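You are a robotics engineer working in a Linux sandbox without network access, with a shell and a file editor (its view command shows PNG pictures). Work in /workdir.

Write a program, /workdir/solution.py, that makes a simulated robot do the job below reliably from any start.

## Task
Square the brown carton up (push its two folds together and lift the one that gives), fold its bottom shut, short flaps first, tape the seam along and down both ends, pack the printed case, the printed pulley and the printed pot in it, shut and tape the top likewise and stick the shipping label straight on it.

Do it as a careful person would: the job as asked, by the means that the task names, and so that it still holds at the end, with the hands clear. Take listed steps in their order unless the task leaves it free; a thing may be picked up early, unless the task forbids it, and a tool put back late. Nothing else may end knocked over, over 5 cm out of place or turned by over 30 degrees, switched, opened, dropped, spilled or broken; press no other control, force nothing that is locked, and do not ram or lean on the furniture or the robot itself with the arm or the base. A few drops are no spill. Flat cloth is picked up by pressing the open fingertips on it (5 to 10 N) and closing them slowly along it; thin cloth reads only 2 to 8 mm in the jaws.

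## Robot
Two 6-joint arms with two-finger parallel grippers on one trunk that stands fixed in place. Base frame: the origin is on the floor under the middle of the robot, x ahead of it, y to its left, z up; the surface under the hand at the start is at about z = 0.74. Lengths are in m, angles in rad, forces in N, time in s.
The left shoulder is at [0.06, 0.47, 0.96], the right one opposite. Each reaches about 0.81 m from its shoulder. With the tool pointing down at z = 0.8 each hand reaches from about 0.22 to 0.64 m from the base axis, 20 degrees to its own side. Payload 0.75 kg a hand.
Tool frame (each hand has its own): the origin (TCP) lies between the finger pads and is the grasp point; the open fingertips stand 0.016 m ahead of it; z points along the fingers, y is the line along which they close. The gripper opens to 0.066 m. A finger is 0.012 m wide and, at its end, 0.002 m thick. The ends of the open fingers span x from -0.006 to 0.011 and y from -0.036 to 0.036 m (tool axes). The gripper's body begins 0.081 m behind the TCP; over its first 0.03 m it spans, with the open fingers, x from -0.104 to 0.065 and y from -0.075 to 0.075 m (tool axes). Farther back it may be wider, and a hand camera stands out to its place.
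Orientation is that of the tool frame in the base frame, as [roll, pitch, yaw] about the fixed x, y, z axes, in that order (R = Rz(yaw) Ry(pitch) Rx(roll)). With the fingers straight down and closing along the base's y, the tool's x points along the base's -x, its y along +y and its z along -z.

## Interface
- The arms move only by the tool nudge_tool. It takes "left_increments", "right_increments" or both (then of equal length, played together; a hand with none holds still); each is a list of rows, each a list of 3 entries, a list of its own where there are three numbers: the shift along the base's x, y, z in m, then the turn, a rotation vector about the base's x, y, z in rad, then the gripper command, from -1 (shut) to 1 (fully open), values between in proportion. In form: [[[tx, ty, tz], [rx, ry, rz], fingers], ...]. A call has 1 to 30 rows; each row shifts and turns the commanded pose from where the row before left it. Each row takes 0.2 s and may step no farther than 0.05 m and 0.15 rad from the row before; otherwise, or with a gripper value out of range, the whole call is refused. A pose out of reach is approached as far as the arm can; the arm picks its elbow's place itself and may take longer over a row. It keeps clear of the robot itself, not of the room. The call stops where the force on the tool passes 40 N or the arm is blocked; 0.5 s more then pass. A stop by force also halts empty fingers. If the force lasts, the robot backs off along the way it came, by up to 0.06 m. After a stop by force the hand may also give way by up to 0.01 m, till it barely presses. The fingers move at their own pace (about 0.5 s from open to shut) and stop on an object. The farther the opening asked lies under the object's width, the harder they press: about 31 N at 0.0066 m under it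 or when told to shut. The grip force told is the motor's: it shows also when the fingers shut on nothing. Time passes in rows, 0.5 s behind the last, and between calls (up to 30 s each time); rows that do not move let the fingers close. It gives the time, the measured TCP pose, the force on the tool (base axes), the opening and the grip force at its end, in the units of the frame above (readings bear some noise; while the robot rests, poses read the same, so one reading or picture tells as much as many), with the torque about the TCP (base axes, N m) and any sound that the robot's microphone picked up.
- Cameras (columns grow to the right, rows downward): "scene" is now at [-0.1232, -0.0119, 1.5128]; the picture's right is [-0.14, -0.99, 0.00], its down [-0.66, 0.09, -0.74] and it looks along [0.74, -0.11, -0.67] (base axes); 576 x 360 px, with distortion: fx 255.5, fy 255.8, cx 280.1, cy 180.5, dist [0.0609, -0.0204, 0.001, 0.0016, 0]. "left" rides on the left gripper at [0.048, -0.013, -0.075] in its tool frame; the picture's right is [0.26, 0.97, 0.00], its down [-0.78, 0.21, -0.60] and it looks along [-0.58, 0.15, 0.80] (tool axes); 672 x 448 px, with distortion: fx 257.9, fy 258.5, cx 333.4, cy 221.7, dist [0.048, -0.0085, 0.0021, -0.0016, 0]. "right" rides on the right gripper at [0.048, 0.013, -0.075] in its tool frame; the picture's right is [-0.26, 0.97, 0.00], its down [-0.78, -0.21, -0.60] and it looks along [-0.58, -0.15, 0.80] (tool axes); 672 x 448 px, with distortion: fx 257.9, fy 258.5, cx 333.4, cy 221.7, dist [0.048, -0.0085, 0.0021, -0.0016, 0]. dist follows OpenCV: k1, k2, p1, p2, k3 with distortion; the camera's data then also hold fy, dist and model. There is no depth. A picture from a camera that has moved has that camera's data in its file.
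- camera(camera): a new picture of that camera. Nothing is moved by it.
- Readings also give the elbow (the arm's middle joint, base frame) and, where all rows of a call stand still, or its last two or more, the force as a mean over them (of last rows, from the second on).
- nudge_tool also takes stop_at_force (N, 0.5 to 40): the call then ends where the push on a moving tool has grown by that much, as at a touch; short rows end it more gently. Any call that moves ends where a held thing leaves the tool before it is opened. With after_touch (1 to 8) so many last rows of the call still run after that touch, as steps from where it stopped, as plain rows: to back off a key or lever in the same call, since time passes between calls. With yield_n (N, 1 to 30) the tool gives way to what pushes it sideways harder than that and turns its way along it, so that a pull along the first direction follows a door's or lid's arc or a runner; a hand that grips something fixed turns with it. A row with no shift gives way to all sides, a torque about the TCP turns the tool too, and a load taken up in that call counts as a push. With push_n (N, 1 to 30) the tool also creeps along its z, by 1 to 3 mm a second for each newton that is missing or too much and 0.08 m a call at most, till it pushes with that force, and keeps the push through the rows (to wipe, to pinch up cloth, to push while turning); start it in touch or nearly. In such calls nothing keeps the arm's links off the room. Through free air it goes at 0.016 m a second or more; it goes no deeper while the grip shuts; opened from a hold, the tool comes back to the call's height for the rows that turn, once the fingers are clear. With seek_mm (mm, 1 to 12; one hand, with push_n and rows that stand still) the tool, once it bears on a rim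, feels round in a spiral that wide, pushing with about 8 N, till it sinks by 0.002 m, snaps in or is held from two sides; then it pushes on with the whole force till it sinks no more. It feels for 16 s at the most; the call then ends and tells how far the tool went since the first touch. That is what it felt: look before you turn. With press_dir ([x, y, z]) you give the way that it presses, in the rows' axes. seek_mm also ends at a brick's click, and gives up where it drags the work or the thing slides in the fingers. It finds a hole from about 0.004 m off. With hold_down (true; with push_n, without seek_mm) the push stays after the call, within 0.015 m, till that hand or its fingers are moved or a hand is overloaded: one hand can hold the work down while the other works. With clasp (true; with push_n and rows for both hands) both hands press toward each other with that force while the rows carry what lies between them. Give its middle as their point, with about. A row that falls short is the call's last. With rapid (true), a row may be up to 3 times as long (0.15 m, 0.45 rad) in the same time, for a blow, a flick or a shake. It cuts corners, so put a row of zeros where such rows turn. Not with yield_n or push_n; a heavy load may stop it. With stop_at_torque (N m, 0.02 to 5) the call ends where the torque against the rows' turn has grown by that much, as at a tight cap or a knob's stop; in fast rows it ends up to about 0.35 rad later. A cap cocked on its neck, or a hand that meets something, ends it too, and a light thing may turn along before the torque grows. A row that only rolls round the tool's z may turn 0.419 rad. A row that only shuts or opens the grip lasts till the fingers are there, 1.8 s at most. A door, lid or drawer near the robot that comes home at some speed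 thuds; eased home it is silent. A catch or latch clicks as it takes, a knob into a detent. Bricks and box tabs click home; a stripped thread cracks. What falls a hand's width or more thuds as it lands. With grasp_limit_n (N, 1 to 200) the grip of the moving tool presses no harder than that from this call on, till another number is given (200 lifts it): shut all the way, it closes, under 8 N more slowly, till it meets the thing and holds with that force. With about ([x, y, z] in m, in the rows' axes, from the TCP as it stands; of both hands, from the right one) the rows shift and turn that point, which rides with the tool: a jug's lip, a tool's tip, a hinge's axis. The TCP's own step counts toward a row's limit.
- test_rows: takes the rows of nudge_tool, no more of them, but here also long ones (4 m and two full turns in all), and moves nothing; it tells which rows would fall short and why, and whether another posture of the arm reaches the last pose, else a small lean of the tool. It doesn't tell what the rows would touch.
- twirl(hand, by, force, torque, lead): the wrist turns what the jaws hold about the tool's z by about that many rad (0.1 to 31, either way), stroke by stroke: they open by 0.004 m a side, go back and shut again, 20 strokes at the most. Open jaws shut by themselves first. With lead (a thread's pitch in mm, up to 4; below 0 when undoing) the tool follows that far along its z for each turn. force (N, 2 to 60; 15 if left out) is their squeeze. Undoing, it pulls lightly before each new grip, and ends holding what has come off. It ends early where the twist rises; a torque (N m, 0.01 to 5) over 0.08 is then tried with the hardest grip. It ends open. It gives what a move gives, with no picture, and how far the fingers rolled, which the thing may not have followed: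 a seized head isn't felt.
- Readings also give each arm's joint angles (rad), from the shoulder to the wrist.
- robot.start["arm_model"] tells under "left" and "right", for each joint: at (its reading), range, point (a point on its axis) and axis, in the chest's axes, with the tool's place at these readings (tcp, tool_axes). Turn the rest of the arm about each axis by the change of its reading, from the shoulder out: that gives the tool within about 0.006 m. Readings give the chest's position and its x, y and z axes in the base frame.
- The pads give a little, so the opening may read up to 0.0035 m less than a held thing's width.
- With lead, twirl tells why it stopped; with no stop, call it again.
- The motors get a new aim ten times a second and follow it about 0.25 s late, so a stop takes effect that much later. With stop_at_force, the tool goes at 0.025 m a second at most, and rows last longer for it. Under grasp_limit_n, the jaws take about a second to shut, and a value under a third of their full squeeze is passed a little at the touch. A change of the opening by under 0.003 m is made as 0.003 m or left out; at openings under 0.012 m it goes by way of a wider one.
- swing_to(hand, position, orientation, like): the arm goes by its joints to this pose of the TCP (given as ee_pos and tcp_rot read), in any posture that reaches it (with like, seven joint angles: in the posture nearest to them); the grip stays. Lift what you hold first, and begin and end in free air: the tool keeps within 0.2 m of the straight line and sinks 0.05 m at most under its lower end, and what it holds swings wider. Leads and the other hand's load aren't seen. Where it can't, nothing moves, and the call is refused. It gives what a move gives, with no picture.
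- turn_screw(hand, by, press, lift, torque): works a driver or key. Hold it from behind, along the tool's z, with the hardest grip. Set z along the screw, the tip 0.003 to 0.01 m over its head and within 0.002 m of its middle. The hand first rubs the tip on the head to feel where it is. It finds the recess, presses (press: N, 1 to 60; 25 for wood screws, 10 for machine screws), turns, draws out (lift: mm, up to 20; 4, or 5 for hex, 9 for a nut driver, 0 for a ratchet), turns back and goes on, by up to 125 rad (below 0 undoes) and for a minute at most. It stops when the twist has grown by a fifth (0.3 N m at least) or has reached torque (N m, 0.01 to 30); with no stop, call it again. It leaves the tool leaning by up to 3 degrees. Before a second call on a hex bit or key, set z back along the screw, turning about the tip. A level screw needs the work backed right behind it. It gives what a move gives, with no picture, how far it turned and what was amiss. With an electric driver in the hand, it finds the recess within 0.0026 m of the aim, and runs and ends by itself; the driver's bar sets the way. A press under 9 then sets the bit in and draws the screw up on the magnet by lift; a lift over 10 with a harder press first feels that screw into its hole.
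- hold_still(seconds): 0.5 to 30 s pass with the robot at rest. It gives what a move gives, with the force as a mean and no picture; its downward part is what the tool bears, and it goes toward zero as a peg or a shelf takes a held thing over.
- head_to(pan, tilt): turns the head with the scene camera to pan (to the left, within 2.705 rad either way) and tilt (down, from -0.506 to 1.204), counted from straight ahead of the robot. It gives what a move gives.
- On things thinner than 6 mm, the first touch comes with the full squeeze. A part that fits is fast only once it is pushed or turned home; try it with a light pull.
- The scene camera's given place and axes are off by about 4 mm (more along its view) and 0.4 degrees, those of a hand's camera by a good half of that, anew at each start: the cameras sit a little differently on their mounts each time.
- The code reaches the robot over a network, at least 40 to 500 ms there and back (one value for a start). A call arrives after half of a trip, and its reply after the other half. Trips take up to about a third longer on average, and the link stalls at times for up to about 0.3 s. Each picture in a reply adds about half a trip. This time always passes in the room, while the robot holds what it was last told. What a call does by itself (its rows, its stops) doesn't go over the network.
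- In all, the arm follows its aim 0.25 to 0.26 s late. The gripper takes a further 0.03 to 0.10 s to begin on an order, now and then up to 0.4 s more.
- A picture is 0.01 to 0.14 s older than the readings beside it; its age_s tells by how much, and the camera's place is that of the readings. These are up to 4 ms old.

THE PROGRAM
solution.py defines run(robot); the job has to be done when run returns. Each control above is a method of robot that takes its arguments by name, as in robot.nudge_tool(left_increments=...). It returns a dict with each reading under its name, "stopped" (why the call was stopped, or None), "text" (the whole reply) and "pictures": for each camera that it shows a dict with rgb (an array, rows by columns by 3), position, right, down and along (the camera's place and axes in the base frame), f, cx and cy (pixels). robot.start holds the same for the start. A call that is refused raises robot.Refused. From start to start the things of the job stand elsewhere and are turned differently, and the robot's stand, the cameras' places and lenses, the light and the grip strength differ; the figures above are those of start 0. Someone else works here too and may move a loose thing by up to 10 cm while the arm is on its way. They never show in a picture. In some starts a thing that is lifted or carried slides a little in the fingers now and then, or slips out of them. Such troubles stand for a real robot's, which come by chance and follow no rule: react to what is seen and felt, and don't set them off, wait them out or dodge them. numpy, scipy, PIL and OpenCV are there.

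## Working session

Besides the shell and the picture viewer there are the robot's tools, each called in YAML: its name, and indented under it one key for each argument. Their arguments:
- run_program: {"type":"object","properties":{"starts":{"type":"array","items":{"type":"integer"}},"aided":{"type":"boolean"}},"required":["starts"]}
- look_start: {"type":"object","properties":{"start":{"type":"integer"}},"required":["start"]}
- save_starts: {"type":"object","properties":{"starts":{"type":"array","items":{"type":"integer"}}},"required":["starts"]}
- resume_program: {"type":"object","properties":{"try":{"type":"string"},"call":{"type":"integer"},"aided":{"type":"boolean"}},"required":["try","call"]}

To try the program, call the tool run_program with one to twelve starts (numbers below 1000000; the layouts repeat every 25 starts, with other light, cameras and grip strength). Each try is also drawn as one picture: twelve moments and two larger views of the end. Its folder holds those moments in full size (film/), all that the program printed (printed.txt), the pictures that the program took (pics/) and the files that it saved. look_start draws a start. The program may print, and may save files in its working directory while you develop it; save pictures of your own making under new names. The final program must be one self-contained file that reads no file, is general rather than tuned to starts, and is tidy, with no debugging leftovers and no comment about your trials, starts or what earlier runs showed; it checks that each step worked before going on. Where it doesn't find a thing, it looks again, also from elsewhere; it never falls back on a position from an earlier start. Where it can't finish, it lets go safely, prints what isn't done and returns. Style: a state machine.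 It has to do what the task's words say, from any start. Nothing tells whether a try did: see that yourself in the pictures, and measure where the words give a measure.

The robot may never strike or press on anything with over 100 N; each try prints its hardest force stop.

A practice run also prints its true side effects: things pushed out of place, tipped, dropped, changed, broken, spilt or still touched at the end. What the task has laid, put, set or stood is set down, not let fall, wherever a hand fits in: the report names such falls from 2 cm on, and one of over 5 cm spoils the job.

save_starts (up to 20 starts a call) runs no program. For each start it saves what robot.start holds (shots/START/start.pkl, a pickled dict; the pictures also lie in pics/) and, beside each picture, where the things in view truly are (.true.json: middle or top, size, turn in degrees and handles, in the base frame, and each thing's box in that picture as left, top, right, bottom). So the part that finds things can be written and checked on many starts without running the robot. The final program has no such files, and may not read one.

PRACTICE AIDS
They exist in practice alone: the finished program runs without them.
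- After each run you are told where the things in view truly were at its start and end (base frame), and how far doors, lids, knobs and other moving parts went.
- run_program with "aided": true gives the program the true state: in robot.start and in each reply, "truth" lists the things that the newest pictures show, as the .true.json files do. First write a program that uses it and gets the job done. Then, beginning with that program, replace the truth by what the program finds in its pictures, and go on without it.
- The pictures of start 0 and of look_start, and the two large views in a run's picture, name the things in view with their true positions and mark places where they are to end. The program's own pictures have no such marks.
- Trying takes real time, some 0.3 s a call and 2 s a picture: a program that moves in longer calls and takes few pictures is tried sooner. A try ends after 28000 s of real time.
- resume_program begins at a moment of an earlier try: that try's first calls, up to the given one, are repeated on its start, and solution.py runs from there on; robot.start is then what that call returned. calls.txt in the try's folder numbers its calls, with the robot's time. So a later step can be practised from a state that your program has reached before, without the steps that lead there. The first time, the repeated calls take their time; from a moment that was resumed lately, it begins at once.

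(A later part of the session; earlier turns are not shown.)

```bash
cd /workdir; cat src/a_base.py src/b_arm.py
```

```text
"""Squares up a flat carton, tapes its bottom, packs three parts, tapes its top and labels it."""
import itertools

import cv2
import numpy as np
from scipy import ndimage, optimize
from scipy.spatial.transform import Rotation

X, Y, Z = np.eye(3)
LEVEL = np.array([1.0, 1.0, 0.0])
HANDS = ("left", "right")
TABLE = 0.74
TIP = np.array([0.004, 0.0, 0.016])     # middle of the fingertips' ends, tool frame
rad, deg, norm = np.radians, np.degrees, np.linalg.norm


class Failed(Exception):
    """A step did not have the result it should have."""


# ---------------------------------------------------------------- geometry

def vec(*values):
    return np.array(values, float)


def unit(v):
    return np.asarray(v, float) / norm(v)


def heading(angle):
    return vec(np.cos(angle), np.sin(angle), 0)


def bearing(v):
    return float(np.arctan2(v[1], v[0]))


def wrap(angle, period=2 * np.pi):
    return (angle + period / 2) % period - period / 2


def spin(rotvec):
    return cv2.Rodrigues(np.asarray(rotvec, float))[0]


def turn(axis, angle):
    return spin(unit(axis) * angle)


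def rotvec(R):
    return Rotation.from_matrix(R).as_rotvec()


def axes(z, x):
    """Rotation with this z axis, and its x axis as near to x as can be."""
    z = unit(z)
    x = unit(x - z * (x @ z))
    return np.column_stack([x, np.cross(z, x), z])


def tilted(way, degrees):
    """Tool leaning from straight down toward a level direction, camera underneath."""
    a = rad(degrees)
    return axes(way * np.sin(a) - Z * np.cos(a), -way * np.cos(a) - Z * np.sin(a))


def tip_at(point, R, tip=TIP):
    """Tool pose that puts a point of the tool at a point of the room."""
    return point - R @ tip, R


def shifted(pose, by):
    return pose[0] + by, pose[1]


def between(a, b, f):
    return a[0] + (b[0] - a[0]) * f, spin(rotvec(b[1] @ a[1].T) * f) @ a[1]


def about_y(a):
    c, s = np.cos(a), np.sin(a)
    return np.array([[c, 0, s], [0, 1, 0], [-s, 0, c]])


def about_z(a):
    c, s = np.cos(a), np.sin(a)
    return np.array([[c, -s, 0], [s, c, 0], [0, 0, 1]])


# ---------------------------------------------------------------- arms

class Arm:
    """Kinematics of one arm, and the allowance that its soft, sticky joints need.

    Joint angles are counted about +z, +y, +y, +z, +y, +z of the upright arm.
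    """
    JOINTS = [0, 1, 3, 4, 5, 6]
    FRICTION = vec(0.0033, 0.017, 0.008, 0.0038, 0.0055, 0.004)     # rad that a joint trails
    SAG = vec(0, 0.045, 0.015, 0.05, 0.02, 0)                       # rad for each metre of lever
    GIVE = vec(0.008, 0.004, 0.0045, 0.024, 0.014, 0.06)            # rad for each N m

    def __init__(self, name, model, chest):
        self.name = name
        mirror = np.sign(model["axis"][0][2])
        self.signs = vec(mirror, 1, 1, mirror, 1, mirror)
        self.limits = np.sort(np.array(model["range"])[self.JOINTS] * self.signs[:, None])
        points = np.array(model["point"])[self.JOINTS] + chest
        self.shoulder = points[1]
        upper = points[2] - points[1]
        self.upper = norm(upper)
        self.crook = np.arctan2(norm(upper[:2]), upper[2]) - model["at"][1]
        self.fore = norm(points[4] - points[2])
        self.hand = norm(np.array(model["tcp"]) + chest - points[4])
        self.goal = self.q = self.sent = None       # wanted joints, reached joints, commanded pose
        self.way = np.zeros(6)                      # last direction of each joint
        self.trim = np.zeros(6)
        self.offset = np.zeros(6)                   # true joints less read joints
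        self.mount = np.zeros(6)                    # shift and turn of the hand's camera
        self.load = 0.0, TIP                        # weight carried, and its place in the tool's axes
        self.push, self.point = np.zeros(3), TIP    # force to bring to bear, and where
        self.grip = 1.0

    def chain(self, q):
        """Tool pose, and the 6 x 6 Jacobian about the TCP."""
        base = about_z(q[0])
        elbow = self.shoulder + base @ about_y(q[1] + self.crook)[:, 2] * self.upper
        fore = base @ about_y(q[1] + q[2])
        wrist = elbow + fore[:, 2] * self.fore
        rolled = fore @ about_z(q[3])
        R = rolled @ about_y(q[4]) @ about_z(q[5])
        p = wrist + R[:, 2] * self.hand
        lines = np.array([Z, base[:, 1], base[:, 1], fore[:, 2], rolled[:, 1], R[:, 2]])
        points = np.array([self.shoulder, self.shoulder, elbow, wrist, wrist, wrist])
        return (p, R), np.vstack([np.cross(lines, p - points).T, lines.T])

    def pose(self, q=None):
        return self.chain(self.goal if q is None else q)[0]

    def solve(self, pose, bend):
        """Joints for a pose, or an array of them, with the wrist bent to this side; NaN if out of reach."""
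        p, R = pose
        x, y, z = np.moveaxis(p - R[..., 2] * self.hand - self.shoulder, -1, 0)
        cos = (x * x + y * y + z * z - self.upper ** 2 - self.fore ** 2) / (2 * self.upper * self.fore)
        elbow = np.arccos(np.where(np.abs(cos) < 1, cos, np.nan))
        pan = np.arctan2(y, x)
        lift = np.arctan2(np.hypot(x, y), z) - np.arctan2(self.fore * np.sin(elbow), self.upper + self.fore * cos)
        c0, s0, c, s = (f(a)[..., None] for a in (pan, lift + elbow) for f in (np.cos, np.sin))
        ahead, aside = c0 * R[..., 0, :] + s0 * R[..., 1, :], c0 * R[..., 1, :] - s0 * R[..., 0, :]
        under, along = c * ahead - s * R[..., 2, :], s * ahead + c * R[..., 2, :]
        return np.stack([pan, lift - self.crook, elbow + self.crook,
                         np.arctan2(bend * aside[..., 2], bend * under[..., 2]),
                         bend * np.arccos(np.clip(along[..., 2], -1, 1)),
                         np.arctan2(bend * along[..., 1], -bend * along[..., 0])], -1)

    def follow(self, poses, q):
        """Joints along a dense path that begins at q."""
        path = self.solve(tuple(map(np.array, zip(*poses))), np.sign(q[4]))
        return np.unwrap(np.vstack([q, path]), axis=0)[1:]

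    def margin(self, path):
        """Least distance (rad) of joints from their limits, a straight elbow and a straight wrist."""
        least = np.minimum(np.minimum(path - self.limits[:, 0], self.limits[:, 1] - path).min(-1),
                           np.minimum(path[..., 2] - self.crook - 0.3, np.abs(path[..., 4]) - 0.1))
        return np.nan_to_num(least, nan=-1.0).min(0)

    def margins(self, poses, shifts=np.zeros((1, 3))):
        """The margins along a path for the two bends of the wrist, for each shift of the path."""
        p, R = map(np.array, zip(*densify(poses, 0.05, 0.2)))
        return np.array([self.margin(np.unwrap(self.solve((p[:, None] + shifts, R[:, None]), bend), axis=0))
                         for bend in (1, -1)])

    def camera(self, view, offset, mount):
        """Where the hand's camera was for a picture, given the errors of the joints and its mount."""
        (p0, R0), (p, R) = self.pose(view.joints), self.pose(view.joints + offset)
        return (p + R @ (R0.T @ (view.given[0] - p0) + mount[:3]),
                R @ spin(mount[3:]) @ R0.T @ view.given[1])

    def command(self, q, last):
        """The pose to command so that the arm, coming from `last`, gets to q."""
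        self.way = np.clip(self.way + (q - last) / 0.003, -1, 1)
        (_, R), J = self.chain(q)
        torque = sum(np.r_[force, np.cross(R @ point, force)] @ J
                     for force, point in ((self.load[0] * Z, self.load[1]), (self.push, self.point)))
        q = q + self.FRICTION * self.way + self.SAG * J[2] + self.GIVE * torque + self.trim
        return self.pose(np.clip(q - self.offset, self.limits[:, 0] + 0.005, self.limits[:, 1] - 0.005))


def densify(poses, step=0.03, angle=0.12):
    dense = [poses[0]]
    for a, b in zip(poses, poses[1:]):
        n = int(max(norm(b[0] - a[0]) / step, norm(rotvec(b[1] @ a[1].T)) / angle)) + 1
        dense += [between(a, b, (i + 1) / n) for i in range(n)]
    return dense


class Body:
    """Moves the two arms and keeps the newest readings."""

    def __init__(self, robot):
        self.robot = robot
        chest = np.array(robot.start["chest position"], float)
        self.arms = {h: Arm(h, robot.start["arm_model"][h], chest) for h in HANDS}
        self.heard = []
        self.gains = {}                             # colour balance of each camera
        self.head = None                            # corrected pose of the head's camera
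        self.take(robot.start)
        for arm in self.arms.values():
            arm.goal, arm.sent = arm.q, arm.pose(arm.q)

    def take(self, reply):
        self.reply = {k: v for k, v in reply.items() if k != "pictures"}
        for h, arm in self.arms.items():
            arm.q = np.array(reply[h + "_joint angles"])[Arm.JOINTS] * arm.signs + arm.offset
        for line in reply["text"].splitlines():
            if line.startswith("heard:"):
                self.heard += [word.strip() for word in line[6:].split(",")]

    def where(self, hand):
        return self.arms[hand].pose(self.arms[hand].q)

    def goal(self, hand):
        return self.arms[hand].pose()

    def lag(self, hand):
        """How far the fingertips stand off the place they were sent to."""
        (p, R), (p0, R0) = self.where(hand), self.goal(hand)
        return p + R @ TIP - p0 - R0 @ TIP

    def width(self, hand):
        return self.reply[hand + "_gripper_width"]

    def force(self, hand):
        return np.array(self.reply[hand + "_ft_force"])

    def play(self, paths, grip=None, push=None, **options):
        """Runs joint paths, one row each 0.2 s. A shorter path waits at its end.

        Meanwhile the hands' pushes change evenly to those given.
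        """
        for h, value in (grip or {}).items():
            self.arms[h].grip = value
            paths.setdefault(h, [self.arms[h].goal])
        for h in push or {}:
            paths.setdefault(h, [self.arms[h].goal] * 4)
        count = max(len(path) for path in paths.values())
        rows = {h: [] for h in paths}
        for i in range(count):
            steps = {}
            for h, path in paths.items():
                arm = self.arms[h]
                q = path[min(i, len(path) - 1)]
                arm.push = arm.push + ((push or {}).get(h, arm.push) - arm.push) / (count - i)
                aim = arm.command(q, arm.goal)
                steps[h] = aim[0] - arm.sent[0], rotvec(aim[1] @ arm.sent[1].T)
                arm.goal, arm.sent = q, aim
            n = int(max(max(norm(d) / 0.049, norm(a) / 0.148) for d, a in steps.values())) + 1
            for h, (d, a) in steps.items():
                rows[h] += [[(d / n).tolist(), (a / n).tolist(), float(self.arms[h].grip)]] * n
        for i in range(0, len(rows[h]), 30):
            self.take(self.robot.nudge_tool(
                **{h + "_increments": r[i:i + 30] for h, r in rows.items()}, **options))
            if self.reply["stopped"] or "out of reach" in self.reply["text"]:
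                for h in paths:
                    arm = self.arms[h]
                    arm.goal, arm.sent = arm.q, arm.pose(arm.q - arm.offset)
                    arm.way, arm.push = np.zeros(6), np.zeros(3)
                raise Failed("an arm was stopped: %s" % (self.reply["stopped"] or "out of reach"))

    def move(self, left=None, right=None, step=0.03, angle=0.11, grip=None, **options):
        """Straight lines through poses; the hands reach their nth poses together."""
        ways = {h: [w] if isinstance(w, tuple) else list(w)
                for h, w in zip(HANDS, (left, right)) if w is not None}
        last = {h: self.goal(h) for h in ways}
        dense = {h: [] for h in ways}
        for k in range(max(map(len, ways.values()), default=0)):
            aim = {h: w[min(k, len(w) - 1)] for h, w in ways.items()}
            n = int(max(max(norm(aim[h][0] - last[h][0]) / step,
                            norm(rotvec(aim[h][1] @ last[h][1].T)) / angle) for h in ways)) + 1
            for h in ways:
                dense[h] += [between(last[h], aim[h], (i + 1) / n) for i in range(n)]
            last = aim
        paths = {h: self.arms[h].follow(dense[h], self.arms[h].goal) for h in ways}
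        for h, path in paths.items():
            if self.arms[h].margin(path) < -0.05:
                raise Failed("the %s arm cannot follow its path" % h)
        self.play(paths, grip, **options)

    def shift(self, hand, by, **options):
        self.move(**{hand: shifted(self.goal(hand), by)}, **options)

    def grip(self, **values):
        self.play({}, values)

    def press(self, **forces):
        self.play({}, push=forces)

    def settle(self, *hands, tolerance=0.002):
        """In free air: learns what the arms still lack, and makes it up."""
        for attempt in range(3):
            off = [h for h in hands if norm(self.lag(h)) > tolerance]
            if not off:
                return
            for h in off:
                arm = self.arms[h]
                error = arm.goal - arm.q
                wrong = np.abs(error) > 0.002
                # a joint that merely ran on at the end of a quick move tells nothing
                arm.trim = np.clip(arm.trim + 0.8 * error * wrong * ((error * arm.way > 0) | (attempt > 0)),
                                   -0.08, 0.08)
                arm.way = np.where(wrong, np.sign(error), arm.way)
            self.play({h: [self.arms[h].goal] for h in off})

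    def touch(self, *hands, way=-Z, step=0.0025, most=0.025):
        """Steps on until the hands bear on something."""
        free = {h: self.lag(h) @ way for h in hands}
        for _ in range(int(most / step)):
            before = {h: self.lag(h) @ way for h in free}
            self.move(**{h: shifted(self.goal(h), step * way) for h in free})
            now = {h: self.lag(h) @ way for h in free}
            free = {h: max(free[h], now[h]) for h in free
                    if before[h] - now[h] < 0.6 * step or min(free[h], 0) - now[h] < 0.003}
            if not free:
                return
        raise Failed("nothing was felt where something should be")

    def swing(self, hand, q):
        """By the robot's own planner; the only way to bend the wrist to its other side."""
        arm = self.arms[hand]
        p, R = arm.pose(q - arm.offset)
        way = np.sign(q - arm.q)
        self.take(self.robot.swing_to(
            hand=hand, position=p.tolist(), orientation=Rotation.from_matrix(R).as_euler("xyz").tolist(),
            like=np.insert(q * arm.signs, 2, 0).tolist()))
        arm.goal, arm.sent, arm.way = q, (p, R), way
        if np.abs(arm.q - q).max() > 0.3:
            raise Failed("the %s arm did not reach its posture" % hand)

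    def posture(self, hand, poses):
        """The joints at the first pose from which the whole path can be followed best."""
        arm = self.arms[hand]
        margin, bend = max(zip(arm.margins(poses)[:, 0], (1, -1)),
                           key=lambda m: min(m[0], 0.2) + 0.1 * (m[1] * arm.goal[4] > 0 and m[0] > 0))
        if margin < -0.05:
            raise Failed("the %s arm cannot reach there" % hand)
        return arm.solve(poses[0], bend)

    def route(self, hand, q):
        """Joint path to q: the fingertips go straight while the wrist joints turn evenly."""
        arm = self.arms[hand]
        q0, p0, p1 = arm.goal, arm.pose()[0], arm.pose(q)[0]
        n = int(max(np.abs(q - q0)[3:].sum() / 0.2, np.abs(q - q0).max() / 0.11, norm(p1 - p0) / 0.04)) + 2
        path = []
        for f in np.arange(1, n + 1) / n:
            now = q0 + (q - q0) * f
            for _ in range(4):
                (p, _), J = arm.chain(now)
                J = J[:3, :3]
                now[:3] += J.T @ np.linalg.solve(J @ J.T + 1e-3 * np.eye(3), p0 + (p1 - p0) * f - p)
                now[2] = max(now[2], min(q0[2], q[2], 0.7))
            path.append(now)
        return path

    def go(self, grip=None, **targets):
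        """Through free air to joint postures, or to the beginning of paths."""
        paths = {}
        for h, target in targets.items():
            q = target if isinstance(target, np.ndarray) else self.posture(
                h, [target] if isinstance(target, tuple) else target)
            if q[4] * self.arms[h].goal[4] < 0:
                self.swing(h, q)
            paths[h] = self.route(h, q)
        self.play(paths, grip)

    def picture(self, camera):
        view = View(self.robot.camera(camera=camera)["pictures"][camera], self.gains.get(camera, 1.0))
        if camera in HANDS:
            arm = self.arms[camera]
            view.joints = arm.q - arm.offset
            view.p, view.R = arm.camera(view, arm.offset, arm.mount)
        elif self.head is not None:
            view.p, view.R = self.head
        return view
```

```bash
cd /workdir; cat src/c_view.py src/d_carton.py src/e_things.py src/f_room.py
```

```text
# ---------------------------------------------------------------- cameras

class View:
    """An undistorted picture and the pose of its camera."""

    def __init__(self, picture, gains=1.0):
        self.p = np.array(picture["position"], float)
        self.R = Rotation.from_matrix(
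            np.column_stack([picture["right"], picture["down"], picture["along"]])).as_matrix()
        self.given = self.p, self.R
        self.focal = vec(picture["f"], picture.get("fy", picture["f"]))
        self.centre = vec(picture["cx"], picture["cy"])
        K = np.eye(3)
        K[:2, :2], K[:2, 2] = np.diag(self.focal), self.centre
        self.raw = cv2.undistort(np.ascontiguousarray(picture["rgb"]), K,
                                 np.array(picture.get("dist", np.zeros(5)), float))
        self.joints = None
        self.develop(gains)

    def develop(self, gains):
        """Takes out the camera's brightness and colour cast, and finds the edges."""
        self.rgb = np.clip(self.raw * gains, 0, 255).astype(np.uint8)
        self.hsv = cv2.cvtColor(self.rgb, cv2.COLOR_RGB2HSV)
        smooth = cv2.GaussianBlur(self.rgb.astype(np.float32), (0, 0), 0.8) + 8
        # the robot is dark and grey, and so is whatever the picture does not cover
        self.dark = (smooth[..., 0] < 1.3 * smooth[..., 2]) & (smooth.max(2) < 95)
        shade = np.log(smooth @ vec(0.25, 0.35, 0.4).astype(np.float32))
        self.slope = np.dstack([cv2.Sobel(shade, cv2.CV_32F, *order) / 4 for order in ((1, 0), (0, 1))]
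                               + [np.ones_like(shade)])
        self.slope[ndimage.binary_dilation(self.dark, iterations=2, border_value=1)] = 0

    def project(self, points):
        local = (points - self.p) @ self.R
        return local[..., :2] / np.maximum(local[..., 2:], 1e-3) * self.focal + self.centre

    def rays(self, pixels):
        flat = (np.asarray(pixels, float) - self.centre) / self.focal
        return np.concatenate([flat, np.ones(flat.shape[:-1] + (1,))], -1) @ self.R.T

    def on_plane(self, pixels, point, normal=Z):
        rays = self.rays(pixels)
        return self.p + rays * ((point - self.p) @ normal / (rays @ normal))[..., None]

    def sample(self, points, image=None):
        """The picture's values at a 2-d array of points; zero outside it."""
        pixels = self.project(points).astype(np.float32)
        return cv2.remap(self.rgb if image is None else image, pixels, None, cv2.INTER_LINEAR)


def grid(origin, first, second, sizes, step):
    """Points on a plane; the array's rows run along the first axis."""
    a, b = (np.arange(-size / 2, size / 2, step) for size in sizes)
    return origin + a[:, None, None] * first + b[None, :, None] * second


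def balance(views):
    """Gains that give the table its usual colour in the pictures of one camera."""
    points = grid(vec(0.48, 0, TABLE), X, Y, (0.36, 0.9), 0.01)
    rgb = np.vstack([view.sample(points, view.raw).reshape(-1, 3) for view in views]).astype(float)
    gains = vec(200, 168, 126) / np.percentile(rgb[(rgb[:, 0] > 1.15 * rgb[:, 2]) & (rgb[:, 0] > 70)], 70, axis=0)
    for view in views:
        view.develop(gains)
    return gains


def grain_marks(view):
    """Marks in the table's grain: their places as seen from this view, and what they look like."""
    points = grid(vec(0.52, 0, TABLE), X, Y, (0.66, 1.4), 0.001)
    grey = cv2.cvtColor(view.sample(points), cv2.COLOR_RGB2GRAY)
    usable = (grey > 70) & (norm(points - view.p, axis=2) < 0.6)
    keys, looks = cv2.SIFT_create(1500, contrastThreshold=0.01).detectAndCompute(
        grey, cv2.erode(usable.astype(np.uint8), np.ones((13, 13))))
    pixels = np.array([key.pt[::-1] for key in keys]).reshape(-1, 2)
    return points[0, 0] + 0.001 * np.pad(pixels, ((0, 0), (0, 1))), looks


def shared_marks(a, b):
    """Places of the marks that two views have in common, as each of them sees them."""
    near = (np.abs(a[0][:, None, 0] - b[0][:, 0]) < 0.07) & (np.abs(a[0][:, None, 1] - b[0][:, 1]) < 0.07)
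    if near.sum() < 1000:
        return None
    pairs = [(m[0].queryIdx, m[0].trainIdx)
             for m in cv2.BFMatcher().knnMatch(a[1], b[1], 2, mask=near.astype(np.uint8))
             if len(m) == 2 and m[0].distance < 0.75 * m[1].distance]
    if len(pairs) < 15:
        return None
    first, second = (marks[0][list(index)] for marks, index in zip((a, b), zip(*pairs)))
    good = cv2.findHomography(first[:, :2], second[:, :2], cv2.RANSAC, 0.001)[1]
    if good is None or good.sum() < 12:
        return None
    good = np.flatnonzero(good)
    good = good[np.linspace(0, len(good) - 1, min(len(good), 40)).astype(int)]
    return first[good], second[good]


def calibrate(arms, views):
    """Finds the errors of joints and camera mounts that make all views of the table agree.

    views is a list of (hand, View). Returns the numbers of agreeing marks for the two hands.
    """
    marks = [grain_marks(view) for _, view in views]
    index, rays = [], []
    for i, j in itertools.combinations(range(len(views)), 2):
        shared = shared_marks(marks[i], marks[j])
        if shared:
            index += [(i, j)] * len(shared[0])
            rays.append(np.stack([(points - views[k][1].p) @ views[k][1].R
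                                  for k, points in zip((i, j), shared)], 1))
    if not rays:
        return [0, 0]
    index, rays = np.array(index), np.vstack(rays)
    spread = np.tile([0.005, 0.003, 0.003] + [0.04] * 3 + [0.0025] * 3 + [0.005] * 3, 2)
    heights = np.array([view.p[2] for _, view in views])[index].sum(1) - 2 * TABLE

    def errors(x):
        x = dict(zip(HANDS, (x * spread).reshape(2, 12)))
        p, R = map(np.array, zip(*(arms[h].camera(view, x[h][:6], x[h][6:]) for h, view in views)))
        p, d = p[index], np.einsum("nkij,nkj->nki", R[index], rays)
        hits = p[..., :2] + d[..., :2] * (TABLE - p[..., 2:]) / d[..., 2:]
        return (hits[:, 0] - hits[:, 1]) * (heights / (p[..., 2].sum(1) - 2 * TABLE))[:, None]

    x = np.zeros(24)
    for tolerance in (0.03, 0.01, 0.004, 0.002, 0.002, 0.002):
        e = errors(x)
        J = np.array([(errors(x + 1e-4 * dx) - e).ravel() / 1e-4 for dx in np.eye(24)])
        weight = np.repeat(1 / (1 + (norm(e, axis=1) / tolerance) ** 2), 2) / 0.004 ** 2
        x -= np.linalg.solve((J * weight) @ J.T + np.eye(24), (J * weight) @ e.ravel() + x)
    for h, found in zip(HANDS, (x * spread).reshape(2, 12)):
        arm = arms[h]
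        arm.goal, arm.q = arm.goal + found[:6] - arm.offset, arm.q + found[:6] - arm.offset
        arm.offset, arm.mount = found[:6], found[6:]
    for h, view in views:
        view.p, view.R = arms[h].camera(view, arms[h].offset, arms[h].mount)
    agreeing = index[norm(errors(x), axis=1) < 0.003]
    return [sum(views[i][0] == h for i in agreeing.ravel()) for h in HANDS]


# ---------------------------------------------------------------- the carton

class Carton:
    """Where the carton is and how it is folded.

    Its axes: u along its length, v from bottom to top, w from the front wall to the back wall.
    `shear` is the angle between the walls; `flaps` holds how far the short and the long flaps
    are folded in, at the bottom and at the top.
    """
    LENGTH, WIDTH, BOARD = 0.22, 0.15, 0.0035       # inside, and the board's thickness
    SHORT_HINGE, LONG_HINGE, FLAP = 0.0465, 0.0505, 0.0755

    def __init__(self, place, yaw, up, shear=90, flaps=((0, 0), (0, 0))):
        """up: 0 lying on its front wall, -1 bottom up, 1 top up."""
        self.yaw, self.up, self.shear, self.flaps = yaw, up, shear, flaps
        self.u = heading(yaw)
        self.n = np.cross(Z, self.u)
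        self.v = up * Z if up else self.n
        self.w = np.cross(self.u, self.v)
        self.R = np.column_stack([self.u, self.v, self.w])
        if not up:
            height = self.WIDTH / 2 * np.sin(rad(shear)) + self.BOARD
        else:
            height = self.LONG_HINGE + (self.BOARD if flaps[up < 0][1] > 45 else self.FLAP)
        self.centre = vec(place[0], place[1], TABLE + height)
        self.foot = vec(place[0], place[1], TABLE)
        self.lid = self.centre + (self.LONG_HINGE + self.BOARD) * Z
        self.track = np.column_stack([-self.u, self.n, Z])      # the tape's axes: ahead, across and up

    def but(self, **changes):
        return Carton(**{**dict(place=self.centre, yaw=self.yaw, up=self.up, shear=self.shear,
                                flaps=self.flaps), **changes})

    def folded(self, short, long):
        """The same carton with the flaps of its upper end folded so far."""
        flaps = list(self.flaps)
        flaps[self.up > 0] = short, long
        return self.but(flaps=tuple(flaps))

    def panels(self):
        """Outer faces of walls and flaps, each as a corner, two sides and whether it is a flap."""
        rise = self.u * np.cos(rad(self.shear)) + self.w * np.sin(rad(self.shear))
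        corner = self.centre - self.LENGTH / 2 * self.u - self.WIDTH / 2 * rise
        panels = []
        for k, side in enumerate((self.LENGTH * self.u, self.WIDTH * rise,
                                  -self.LENGTH * self.u, -self.WIDTH * rise)):
            along = unit(side)
            out = np.cross(self.v, along)
            hinge = (self.LONG_HINGE, self.SHORT_HINGE)[k % 2]
            panels.append((corner + self.BOARD * out - hinge * self.v, side, 2 * hinge * self.v, False))
            for end, angles in zip((-self.v, self.v), self.flaps):
                a = rad(angles[1 - k % 2])
                face = out * np.cos(a) + end * np.sin(a)
                panels.append((corner + hinge * end + self.BOARD * face + 0.003 * along, side - 0.006 * along,
                               self.FLAP * (end * np.cos(a) - out * np.sin(a)), True))
            corner = corner + side
        return panels

    def edges(self, spacing=0.012):
        """Points on the edges that show in pictures, and the edges' directions."""
        points, directions = [], []
        for corner, a, b, flap in self.panels():
            lines = [(corner, b), (corner + a, b)]
            if flap:
                lines.append((corner + b, a))
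                if abs(unit(b) @ self.v) < 0.8:
                    lines.append((corner, a))
            for start, side in lines:
                count = int(norm(side) / spacing)
                points.append(start + np.outer((np.arange(count) + 0.5) / count, side))
                directions.append(np.tile(unit(side), (count, 1)))
        return np.vstack(points), np.vstack(directions)

    def outline(self):
        """Points round the carton where it meets the table."""
        half = (self.LENGTH / 2 + self.WIDTH / 2 * abs(np.cos(rad(self.shear))) + self.BOARD,
                self.WIDTH / 2 + self.BOARD if self.up else self.LONG_HINGE + self.FLAP)
        line, ends = np.linspace(-1, 1, 9), np.repeat([-1, 1], 9)
        ring = np.vstack([np.column_stack([np.tile(line, 2), ends]), np.column_stack([ends, np.tile(line, 2)])])
        return self.foot + ring * half @ np.array([self.u, self.n])

    def hides(self, points, eye):
        hidden = np.zeros(len(points), bool)
        sight = eye - points
        for corner, a, b, _ in self.panels():
            normal = unit(np.cross(a, b))
            f = (corner - points) @ normal / (sight @ normal + 1e-9)
            hit = points + f[:, None] * sight - corner
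            hidden |= ((f * norm(sight, axis=1) > 0.002) & (f < 1)
                       & (np.abs(hit @ unit(a) - norm(a) / 2) < norm(a) / 2 + 0.002)
                       & (np.abs(hit @ unit(b) - norm(b) / 2) < norm(b) / 2 - 0.001))
        return hidden


def support(views, carton, shifts=np.zeros((1, 3)), spacing=0.012):
    """How strongly the pictures show the carton's edges, for each shift of the carton."""
    points, directions = carton.edges(spacing)
    total, count = 0.0, 0.0
    for view in views:
        seen = ~carton.hides(points, view.p) & ((points - view.p) @ view.R[:, 2] > 0.05)
        if not seen.any():
            continue
        along = view.project(points[seen] + 0.001 * directions[seen]) - view.project(points[seen])
        along /= norm(along, axis=1, keepdims=True) + 1e-9
        slope = view.sample(points[seen] + shifts[:, None], view.slope)
        across = np.abs(slope[..., 0] * along[:, 1] - slope[..., 1] * along[:, 0])
        askew = np.abs(slope[..., 0] * along[:, 0] + slope[..., 1] * along[:, 1])
        clear = np.maximum(across - askew, 0)
        total += (clear / (clear + 0.08) + 0.2 * (1 - slope[..., 2])).sum(1)
        count += seen.sum()
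    return total / max(count, 1)


def search(views, guess, reach, swing, step=0.003, spacing=0.012):
    """The carton near a guess, within so many metres and degrees; and its support."""
    shifts = grid(np.zeros(3), X, Y, np.broadcast_to(2 * np.array(reach) + 1e-6, 2), step).reshape(-1, 3)
    best = (-1, guess)
    for angle in np.arange(-rad(swing), rad(swing) + 1e-6, step / 0.13):
        carton = guess.but(yaw=guess.yaw + angle)
        scores = support(views, carton, shifts, spacing)
        if scores.max() > best[0]:
            best = scores.max(), carton.but(place=carton.centre + shifts[scores.argmax()])
    return best[::-1]


def strongest(found):
    return max(found, key=lambda pair: pair[1])


def locate(views, guess, reach=0.03, swing=10, shears=(0,)):
    """As search, but finely; and the shear may differ from the guess by one of these angles."""
    rough = strongest(search(views, guess.but(shear=guess.shear + s), reach, swing) for s in shears)[0]
    return strongest(search(views, rough.but(shear=rough.shear + s), 0.003, 1.5, 0.001)
                     for s in ((-3, -1.5, 0, 1.5, 3) if len(shears) > 1 else (0,)))


def find_flat_carton(view):
    """The flat carton: a plain brown oblong on the grained table. Its slots tell which way round it lies."""
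    step = 0.005
    points = grid(vec(0.48, 0, TABLE + 0.01), X, Y, (0.8, 1.1), step)
    shade = np.log(view.sample(points).astype(np.float32) + 8)
    grain = np.abs(cv2.Laplacian(shade[..., 2], cv2.CV_32F))
    brown = (shade[..., 0] - shade[..., 2] > 0.3) & (shade[..., 0] > np.log(80))
    tint = shade[..., 0] - 2 * shade[..., 2]
    likely = brown * (np.clip(1 - grain / 0.06, 0, 1) + np.clip((tint - np.median(tint[brown])) / 0.2, -1, 1))
    cells, best = grid(np.zeros(3), X, Y, (0.505, 0.505), step) + step / 2, (-np.inf,)
    for yaw in np.arange(0, np.pi, rad(3)):
        outside = (np.abs(cells @ about_z(yaw)) - (0.185, 0.126, 1)).max(2)
        scores = cv2.filter2D(likely, -1, 1.0 * (outside < 0) - 0.7 * (np.abs(outside - 0.015) < 0.015),
                              borderType=cv2.BORDER_CONSTANT)
        if scores.max() > best[0]:
            best = scores.max(), points.reshape(-1, 3)[scores.argmax()], yaw
    return strongest(locate([view], Carton(best[1], yaw, 0, 2), 0.03, 8) for yaw in (best[2], best[2] - np.pi))


# ---------------------------------------------------------------- the other things

HUES = {"gun": (0, 7, 125), "pulley": (68, 20, 80), "case": (107, 10, 110), "pot": (131, 12, 90)}
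PART_SIZES = {"case": (0.081, 0.053, 0.028), "pulley": (0.052, 0.052, 0.03), "pot": (0.054, 0.054, 0.04)}
PART_GIRTH = {"case": (0.001, 0.027), "pulley": (0.001, 0.019), "pot": (0.012, 0.036)}    # heights of full width
PART_FOOT = TABLE + 0.009
LABEL_SIZE, FEEDER_TOP = (0.114, 0.076), TABLE + 0.075
# The tape gun's axes: x toward its nose, z along its roll.
HUB, HANDLE, ROLLER = vec(0.035, 0.008, 0), vec(-0.094, -0.016, 0), vec(0.141, -0.05, 0)


def coloured(view, name):
    hue, spread, saturation = HUES[name]
    return ((np.abs(wrap(view.hsv[..., 0] - float(hue), 180)) <= spread)
            & (view.hsv[..., 1] > saturation) & (view.hsv[..., 2] > 25))


def patches(view, mask, height, least, most):
    """Patches of a mask over the table whose area (m2) is within bounds, the largest first.

    Each comes as its pixels, laid on the level plane at this height.
    """
    count, labels, stats, _ = cv2.connectedComponentsWithStats(mask.astype(np.uint8))
    found = []
    for k in np.flatnonzero(stats[:, 4] > 15)[1:]:
        pixels = np.argwhere(labels == k)[:, ::-1]
        points = view.on_plane(pixels, height * Z)
        middle = points.mean(0)
        depth = (middle - view.p) @ view.R[:, 2]
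        area = len(pixels) * depth ** 3 / view.focal.prod() / norm(middle - view.p)
        if 0.15 < middle[0] < 0.8 and abs(middle[1]) < 0.68 and least < area < most:
            found.append((area, points))
    return [points for _, points in sorted(found, key=lambda f: -f[0])]


def find_part(view, name):
    """Middle of a part on the board and the bearing of its longer side, or None."""
    mask = cv2.morphologyEx(coloured(view, name).astype(np.float32), cv2.MORPH_CLOSE, np.ones((3, 3)))
    low, high = PART_FOOT + vec(*PART_GIRTH[name])
    for blob in patches(view, mask > 0, (low + high) / 2, 0.001, 0.008):
        points = grid(blob.mean(0) * LEVEL, X, Y, (0.13, 0.13), 0.001)
        plan = points[np.minimum(view.sample(points + low * Z, mask), view.sample(points + high * Z, mask)) > 0.5]
        if len(plan) > 600:
            return plan.mean(0), bearing(np.linalg.eigh(np.cov(plan.T))[1][:, -1])
    return None


def find_gun(view):
    """Middle and bearing of the lying tape gun, from its red hub and handle; or None."""
    red = patches(view, coloured(view, "gun"), TABLE + 0.056, 0.0015, 0.007)
    for hub, handle in itertools.permutations(red, 2):
        long_hub, long_handle = (np.sqrt(np.linalg.eigvalsh(np.cov(p.T))[-1]) for p in (hub, handle))
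        hub, handle = hub.mean(0), view.on_plane(view.project(handle.mean(0)), (TABLE + 0.029) * Z)
        if long_hub < 0.026 < long_handle and abs(norm((hub - handle)[:2]) - norm(HUB - HANDLE)) < 0.015:
            yaw = bearing(hub - handle) - bearing(HUB - HANDLE)
            return vec(*((hub + handle - about_z(yaw) @ (HUB + HANDLE)) / 2)[:2], TABLE + 0.029), yaw
    return None


def find_handle(view, yaw):
    """As find_gun, from a near view of the handle alone and its rough bearing."""
    for points in patches(view, coloured(view, "gun"), TABLE + 0.038, 0.0015, 0.005):
        way = np.linalg.eigh(np.cov(points.T))[1][:, -1]
        way *= np.sign(way @ heading(yaw))
        low, high = np.percentile(points @ way, (1, 99))
        if 0.1 < high - low < 0.135:
            middle = points.mean(0) + ((low + high) / 2 - points.mean(0) @ way) * way
            return vec(*(middle - about_z(bearing(way)) @ HANDLE)[:2], TABLE + 0.029), bearing(way)
    return None


def whiteness(rgb):
    """1 for white paper, 0 for card, wood and whatever is dark."""
    rgb = rgb.astype(np.float32) + 1
    return np.clip((rgb[..., 2] / rgb[..., 0] - 0.72) / 0.12, 0, 1) * np.clip((rgb[..., 0] - 100) / 40, 0, 1)


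def best_oblong(view, image, near, reach, yaws, step, fit):
    """Where on a level plane an image best shows the label: place, bearing and score.

    fit(mean, outside, x, y) gives the scores; mean(cells) is the image's mean over these cells,
    which lie so far outside the label's outline, at x along it and y across it.
    """
    points = grid(near, X, Y, (2 * reach + 0.18,) * 2, step)
    plane = view.sample(points, image.astype(np.float32))
    cells = grid(np.zeros(3), X, Y, ((2 * int(0.09 / step) + 0.5) * step,) * 2, step) + step / 4
    found = []
    for yaw in yaws:
        x, y, _ = np.moveaxis(cells @ about_z(yaw), 2, 0)
        scores = fit(lambda part: cv2.filter2D(plane, -1, part / part.sum(), borderType=cv2.BORDER_CONSTANT),
                     np.maximum(np.abs(x) - LABEL_SIZE[0] / 2, np.abs(y) - LABEL_SIZE[1] / 2), x, y)
        found.append((points.reshape(-1, 3)[scores.argmax()], yaw, float(scores.max())))
    return max(found, key=lambda f: f[2])


def find_feeder(view):
    """The label on its feeder, by the dark rim round its held end. Its bearing points to that end."""
    def fit(mean, outside, x, y):
        rim = (np.abs(outside - 0.01) < 0.007) & (x > -0.02)
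        sides = [mean(rim & side) for side in (y > 0.04, y < -0.04, x > 0.06)]
        return np.min(sides, 0) - mean(outside < -0.002)

    return best_oblong(view, (view.dark & view.raw.any(2)) - whiteness(view.rgb), vec(0.55, 0, FEEDER_TOP), 0.4,
                       rad(np.arange(-90, 90, 4)), 0.003, fit)


def find_label(view, near, yaw, reach=0.02, swing=10):
    """The white label near a place, by its outline."""
    def fit(mean, outside, x, y):
        return mean(np.abs(outside + 0.002) < 0.002) - mean(np.abs(outside - 0.002) < 0.002)

    return best_oblong(view, whiteness(view.rgb), near, reach,
                       yaw + rad(np.arange(-swing, swing + 0.1, 1)), 0.001, fit)


def table_limits(view):
    """The x of the table's front edge, and of the white leaflet or wall behind the work."""
    points = grid(vec(0.55, 0, TABLE), X, Y, (0.8, 0.8), 0.004)
    rgb = view.sample(points).astype(np.float32)
    wood = (rgb[..., 0] > 1.2 * rgb[..., 2]) & (rgb[..., 0] > 130)
    white = ndimage.binary_opening(whiteness(rgb) > 0.5, np.ones((1, 30)))
    xs = points[:, 0, 0]
    return xs[(wood.mean(1) > 0.5).argmax()], xs[((white.any(1) & (xs > 0.6)) | (xs > 0.85)).argmax()]


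def amber(rgb):
    """1 for tape, 0 for card and for whatever is pale or dark."""
    red, green, blue = np.moveaxis(rgb.astype(np.float32) + 4, -1, 0)
    return np.clip(((red - blue) / (red + blue) - 0.38) / 0.15, 0, 1) * (green > 0.4 * red) * (red > 40)


def find_seam(view, carton):
    """The shut carton, put right sideways and in its bearing by the dark line between its flaps."""
    along = np.arange(-0.11, 0.07, 0.003)
    points = carton.lid + along[:, None, None] * carton.u + np.arange(-0.04, 0.0401, 0.0005)[:, None] * carton.n
    shade = np.log(view.sample(points).astype(np.float32).sum(2) + 20)
    dark = np.clip(np.minimum(np.roll(shade, 6, 1), np.roll(shade, -6, 1)) - shade, 0, 0.4)
    score, aside, slope = max(
        (dark[np.arange(len(along)), np.rint(80 + (aside + slope * along) / 0.0005).astype(int)].mean(), aside, slope)
        for aside in np.arange(-0.02, 0.0201, 0.0005) for slope in np.arange(-0.14, 0.141, 0.005))
    return carton.but(place=carton.centre + aside * carton.n, yaw=carton.yaw + slope), score


def find_roller(view, carton, near, reach):
    """Middle of the roller, seen from ahead, near a place; it may be so much higher or lower.

    Also gives the gun's lean to the left, from the place of the roll over it, and a score.
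    """
    step = 0.001
    plane = amber(view.sample(grid(near + 0.06 * Z, Z, carton.n, (0.22, 0.16), step)))
    window = np.r_[np.full(6, -1 / 12), np.full(48, 1 / 48), np.full(6, -1 / 12)][None]
    strip = cv2.filter2D(plane, -1, window, borderType=cv2.BORDER_CONSTANT)
    rows = np.arange(50 - int(reach / step), 51 + int(reach / step))
    scores = np.array([strip[k - 4:k + 25].mean(0) + 0.5 * (strip[k - 10:k - 4].mean(0) - strip[k - 18:k - 12].mean(0))
                       * (reach > 0) for k in rows])
    k, middle = np.unravel_index(scores.argmax(), scores.shape)
    roll = strip[rows[k] + 80:rows[k] + 130].mean(0).argmax()
    return (near + step * ((rows[k] - 50) * Z + (middle - 80.5) * carton.n), (roll - middle) * step / 0.106,
            scores.max())


# ---------------------------------------------------------------- room to move

def corners(xs, ys, zs):
    return np.array(list(itertools.product(xs, ys, zs)), float)


# Points on the open gripper, in the tool's axes: fingers, rail, camera, motor and wrist.
GRIPPER = np.vstack([corners([0.004], [-0.034, 0.034], [0.016]),
                     corners([-0.009, 0.02], [-0.045, 0.045], [-0.022]),
                     corners([-0.022, 0.022], [-0.075, 0, 0.075], [-0.081, -0.125]),
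                     corners([0.065], [-0.025, 0.025], [-0.067, -0.09]),
                     corners([-0.104], [-0.024, 0.024], [-0.105, -0.14]),
                     corners([-0.035, 0.035], [-0.035, 0.035], [-0.17, -0.23])])


class Room:
    """The things to keep clear of, as upright boxes."""

    def __init__(self):
        self.boxes = {}
        self.front = 0.0            # x of the table's front edge
        self.put("trunk", vec(-0.025, 0, 0), 0, (0.4, 1.2), 0.833)

    def put(self, name, middle, yaw, size, top):
        self.boxes[name] = vec(*middle[:2], 0), about_z(yaw), vec(size[0] / 2, size[1] / 2, top)

    def beside(self, carton):
        """This room with the standing carton in it."""
        room = Room()
        room.boxes = dict(self.boxes)
        room.put("carton", carton.centre, carton.yaw, (0.227, 0.157), carton.lid[2] + Carton.FLAP)
        return room

    def clearance(self, points, shifts=np.zeros(3), but=()):
        """Least distance of the points from the boxes (up to 5 cm), for each shift of the points."""
        least = np.full(shifts.shape[:-1], 0.05)
        for name, (middle, R, half) in self.boxes.items():
            low = points[points[:, 2] < half[2] + 0.05]
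            if name not in but and len(low):
                out = np.abs((low - middle) @ R + (shifts @ R)[..., None, :]) - half
                least = np.minimum(least, np.maximum(np.maximum(out[..., 0], out[..., 1]), out[..., 2]).min(-1))
        return least


def gripper_points(poses):
    return np.vstack([p + GRIPPER @ R.T for p, R in poses])
```

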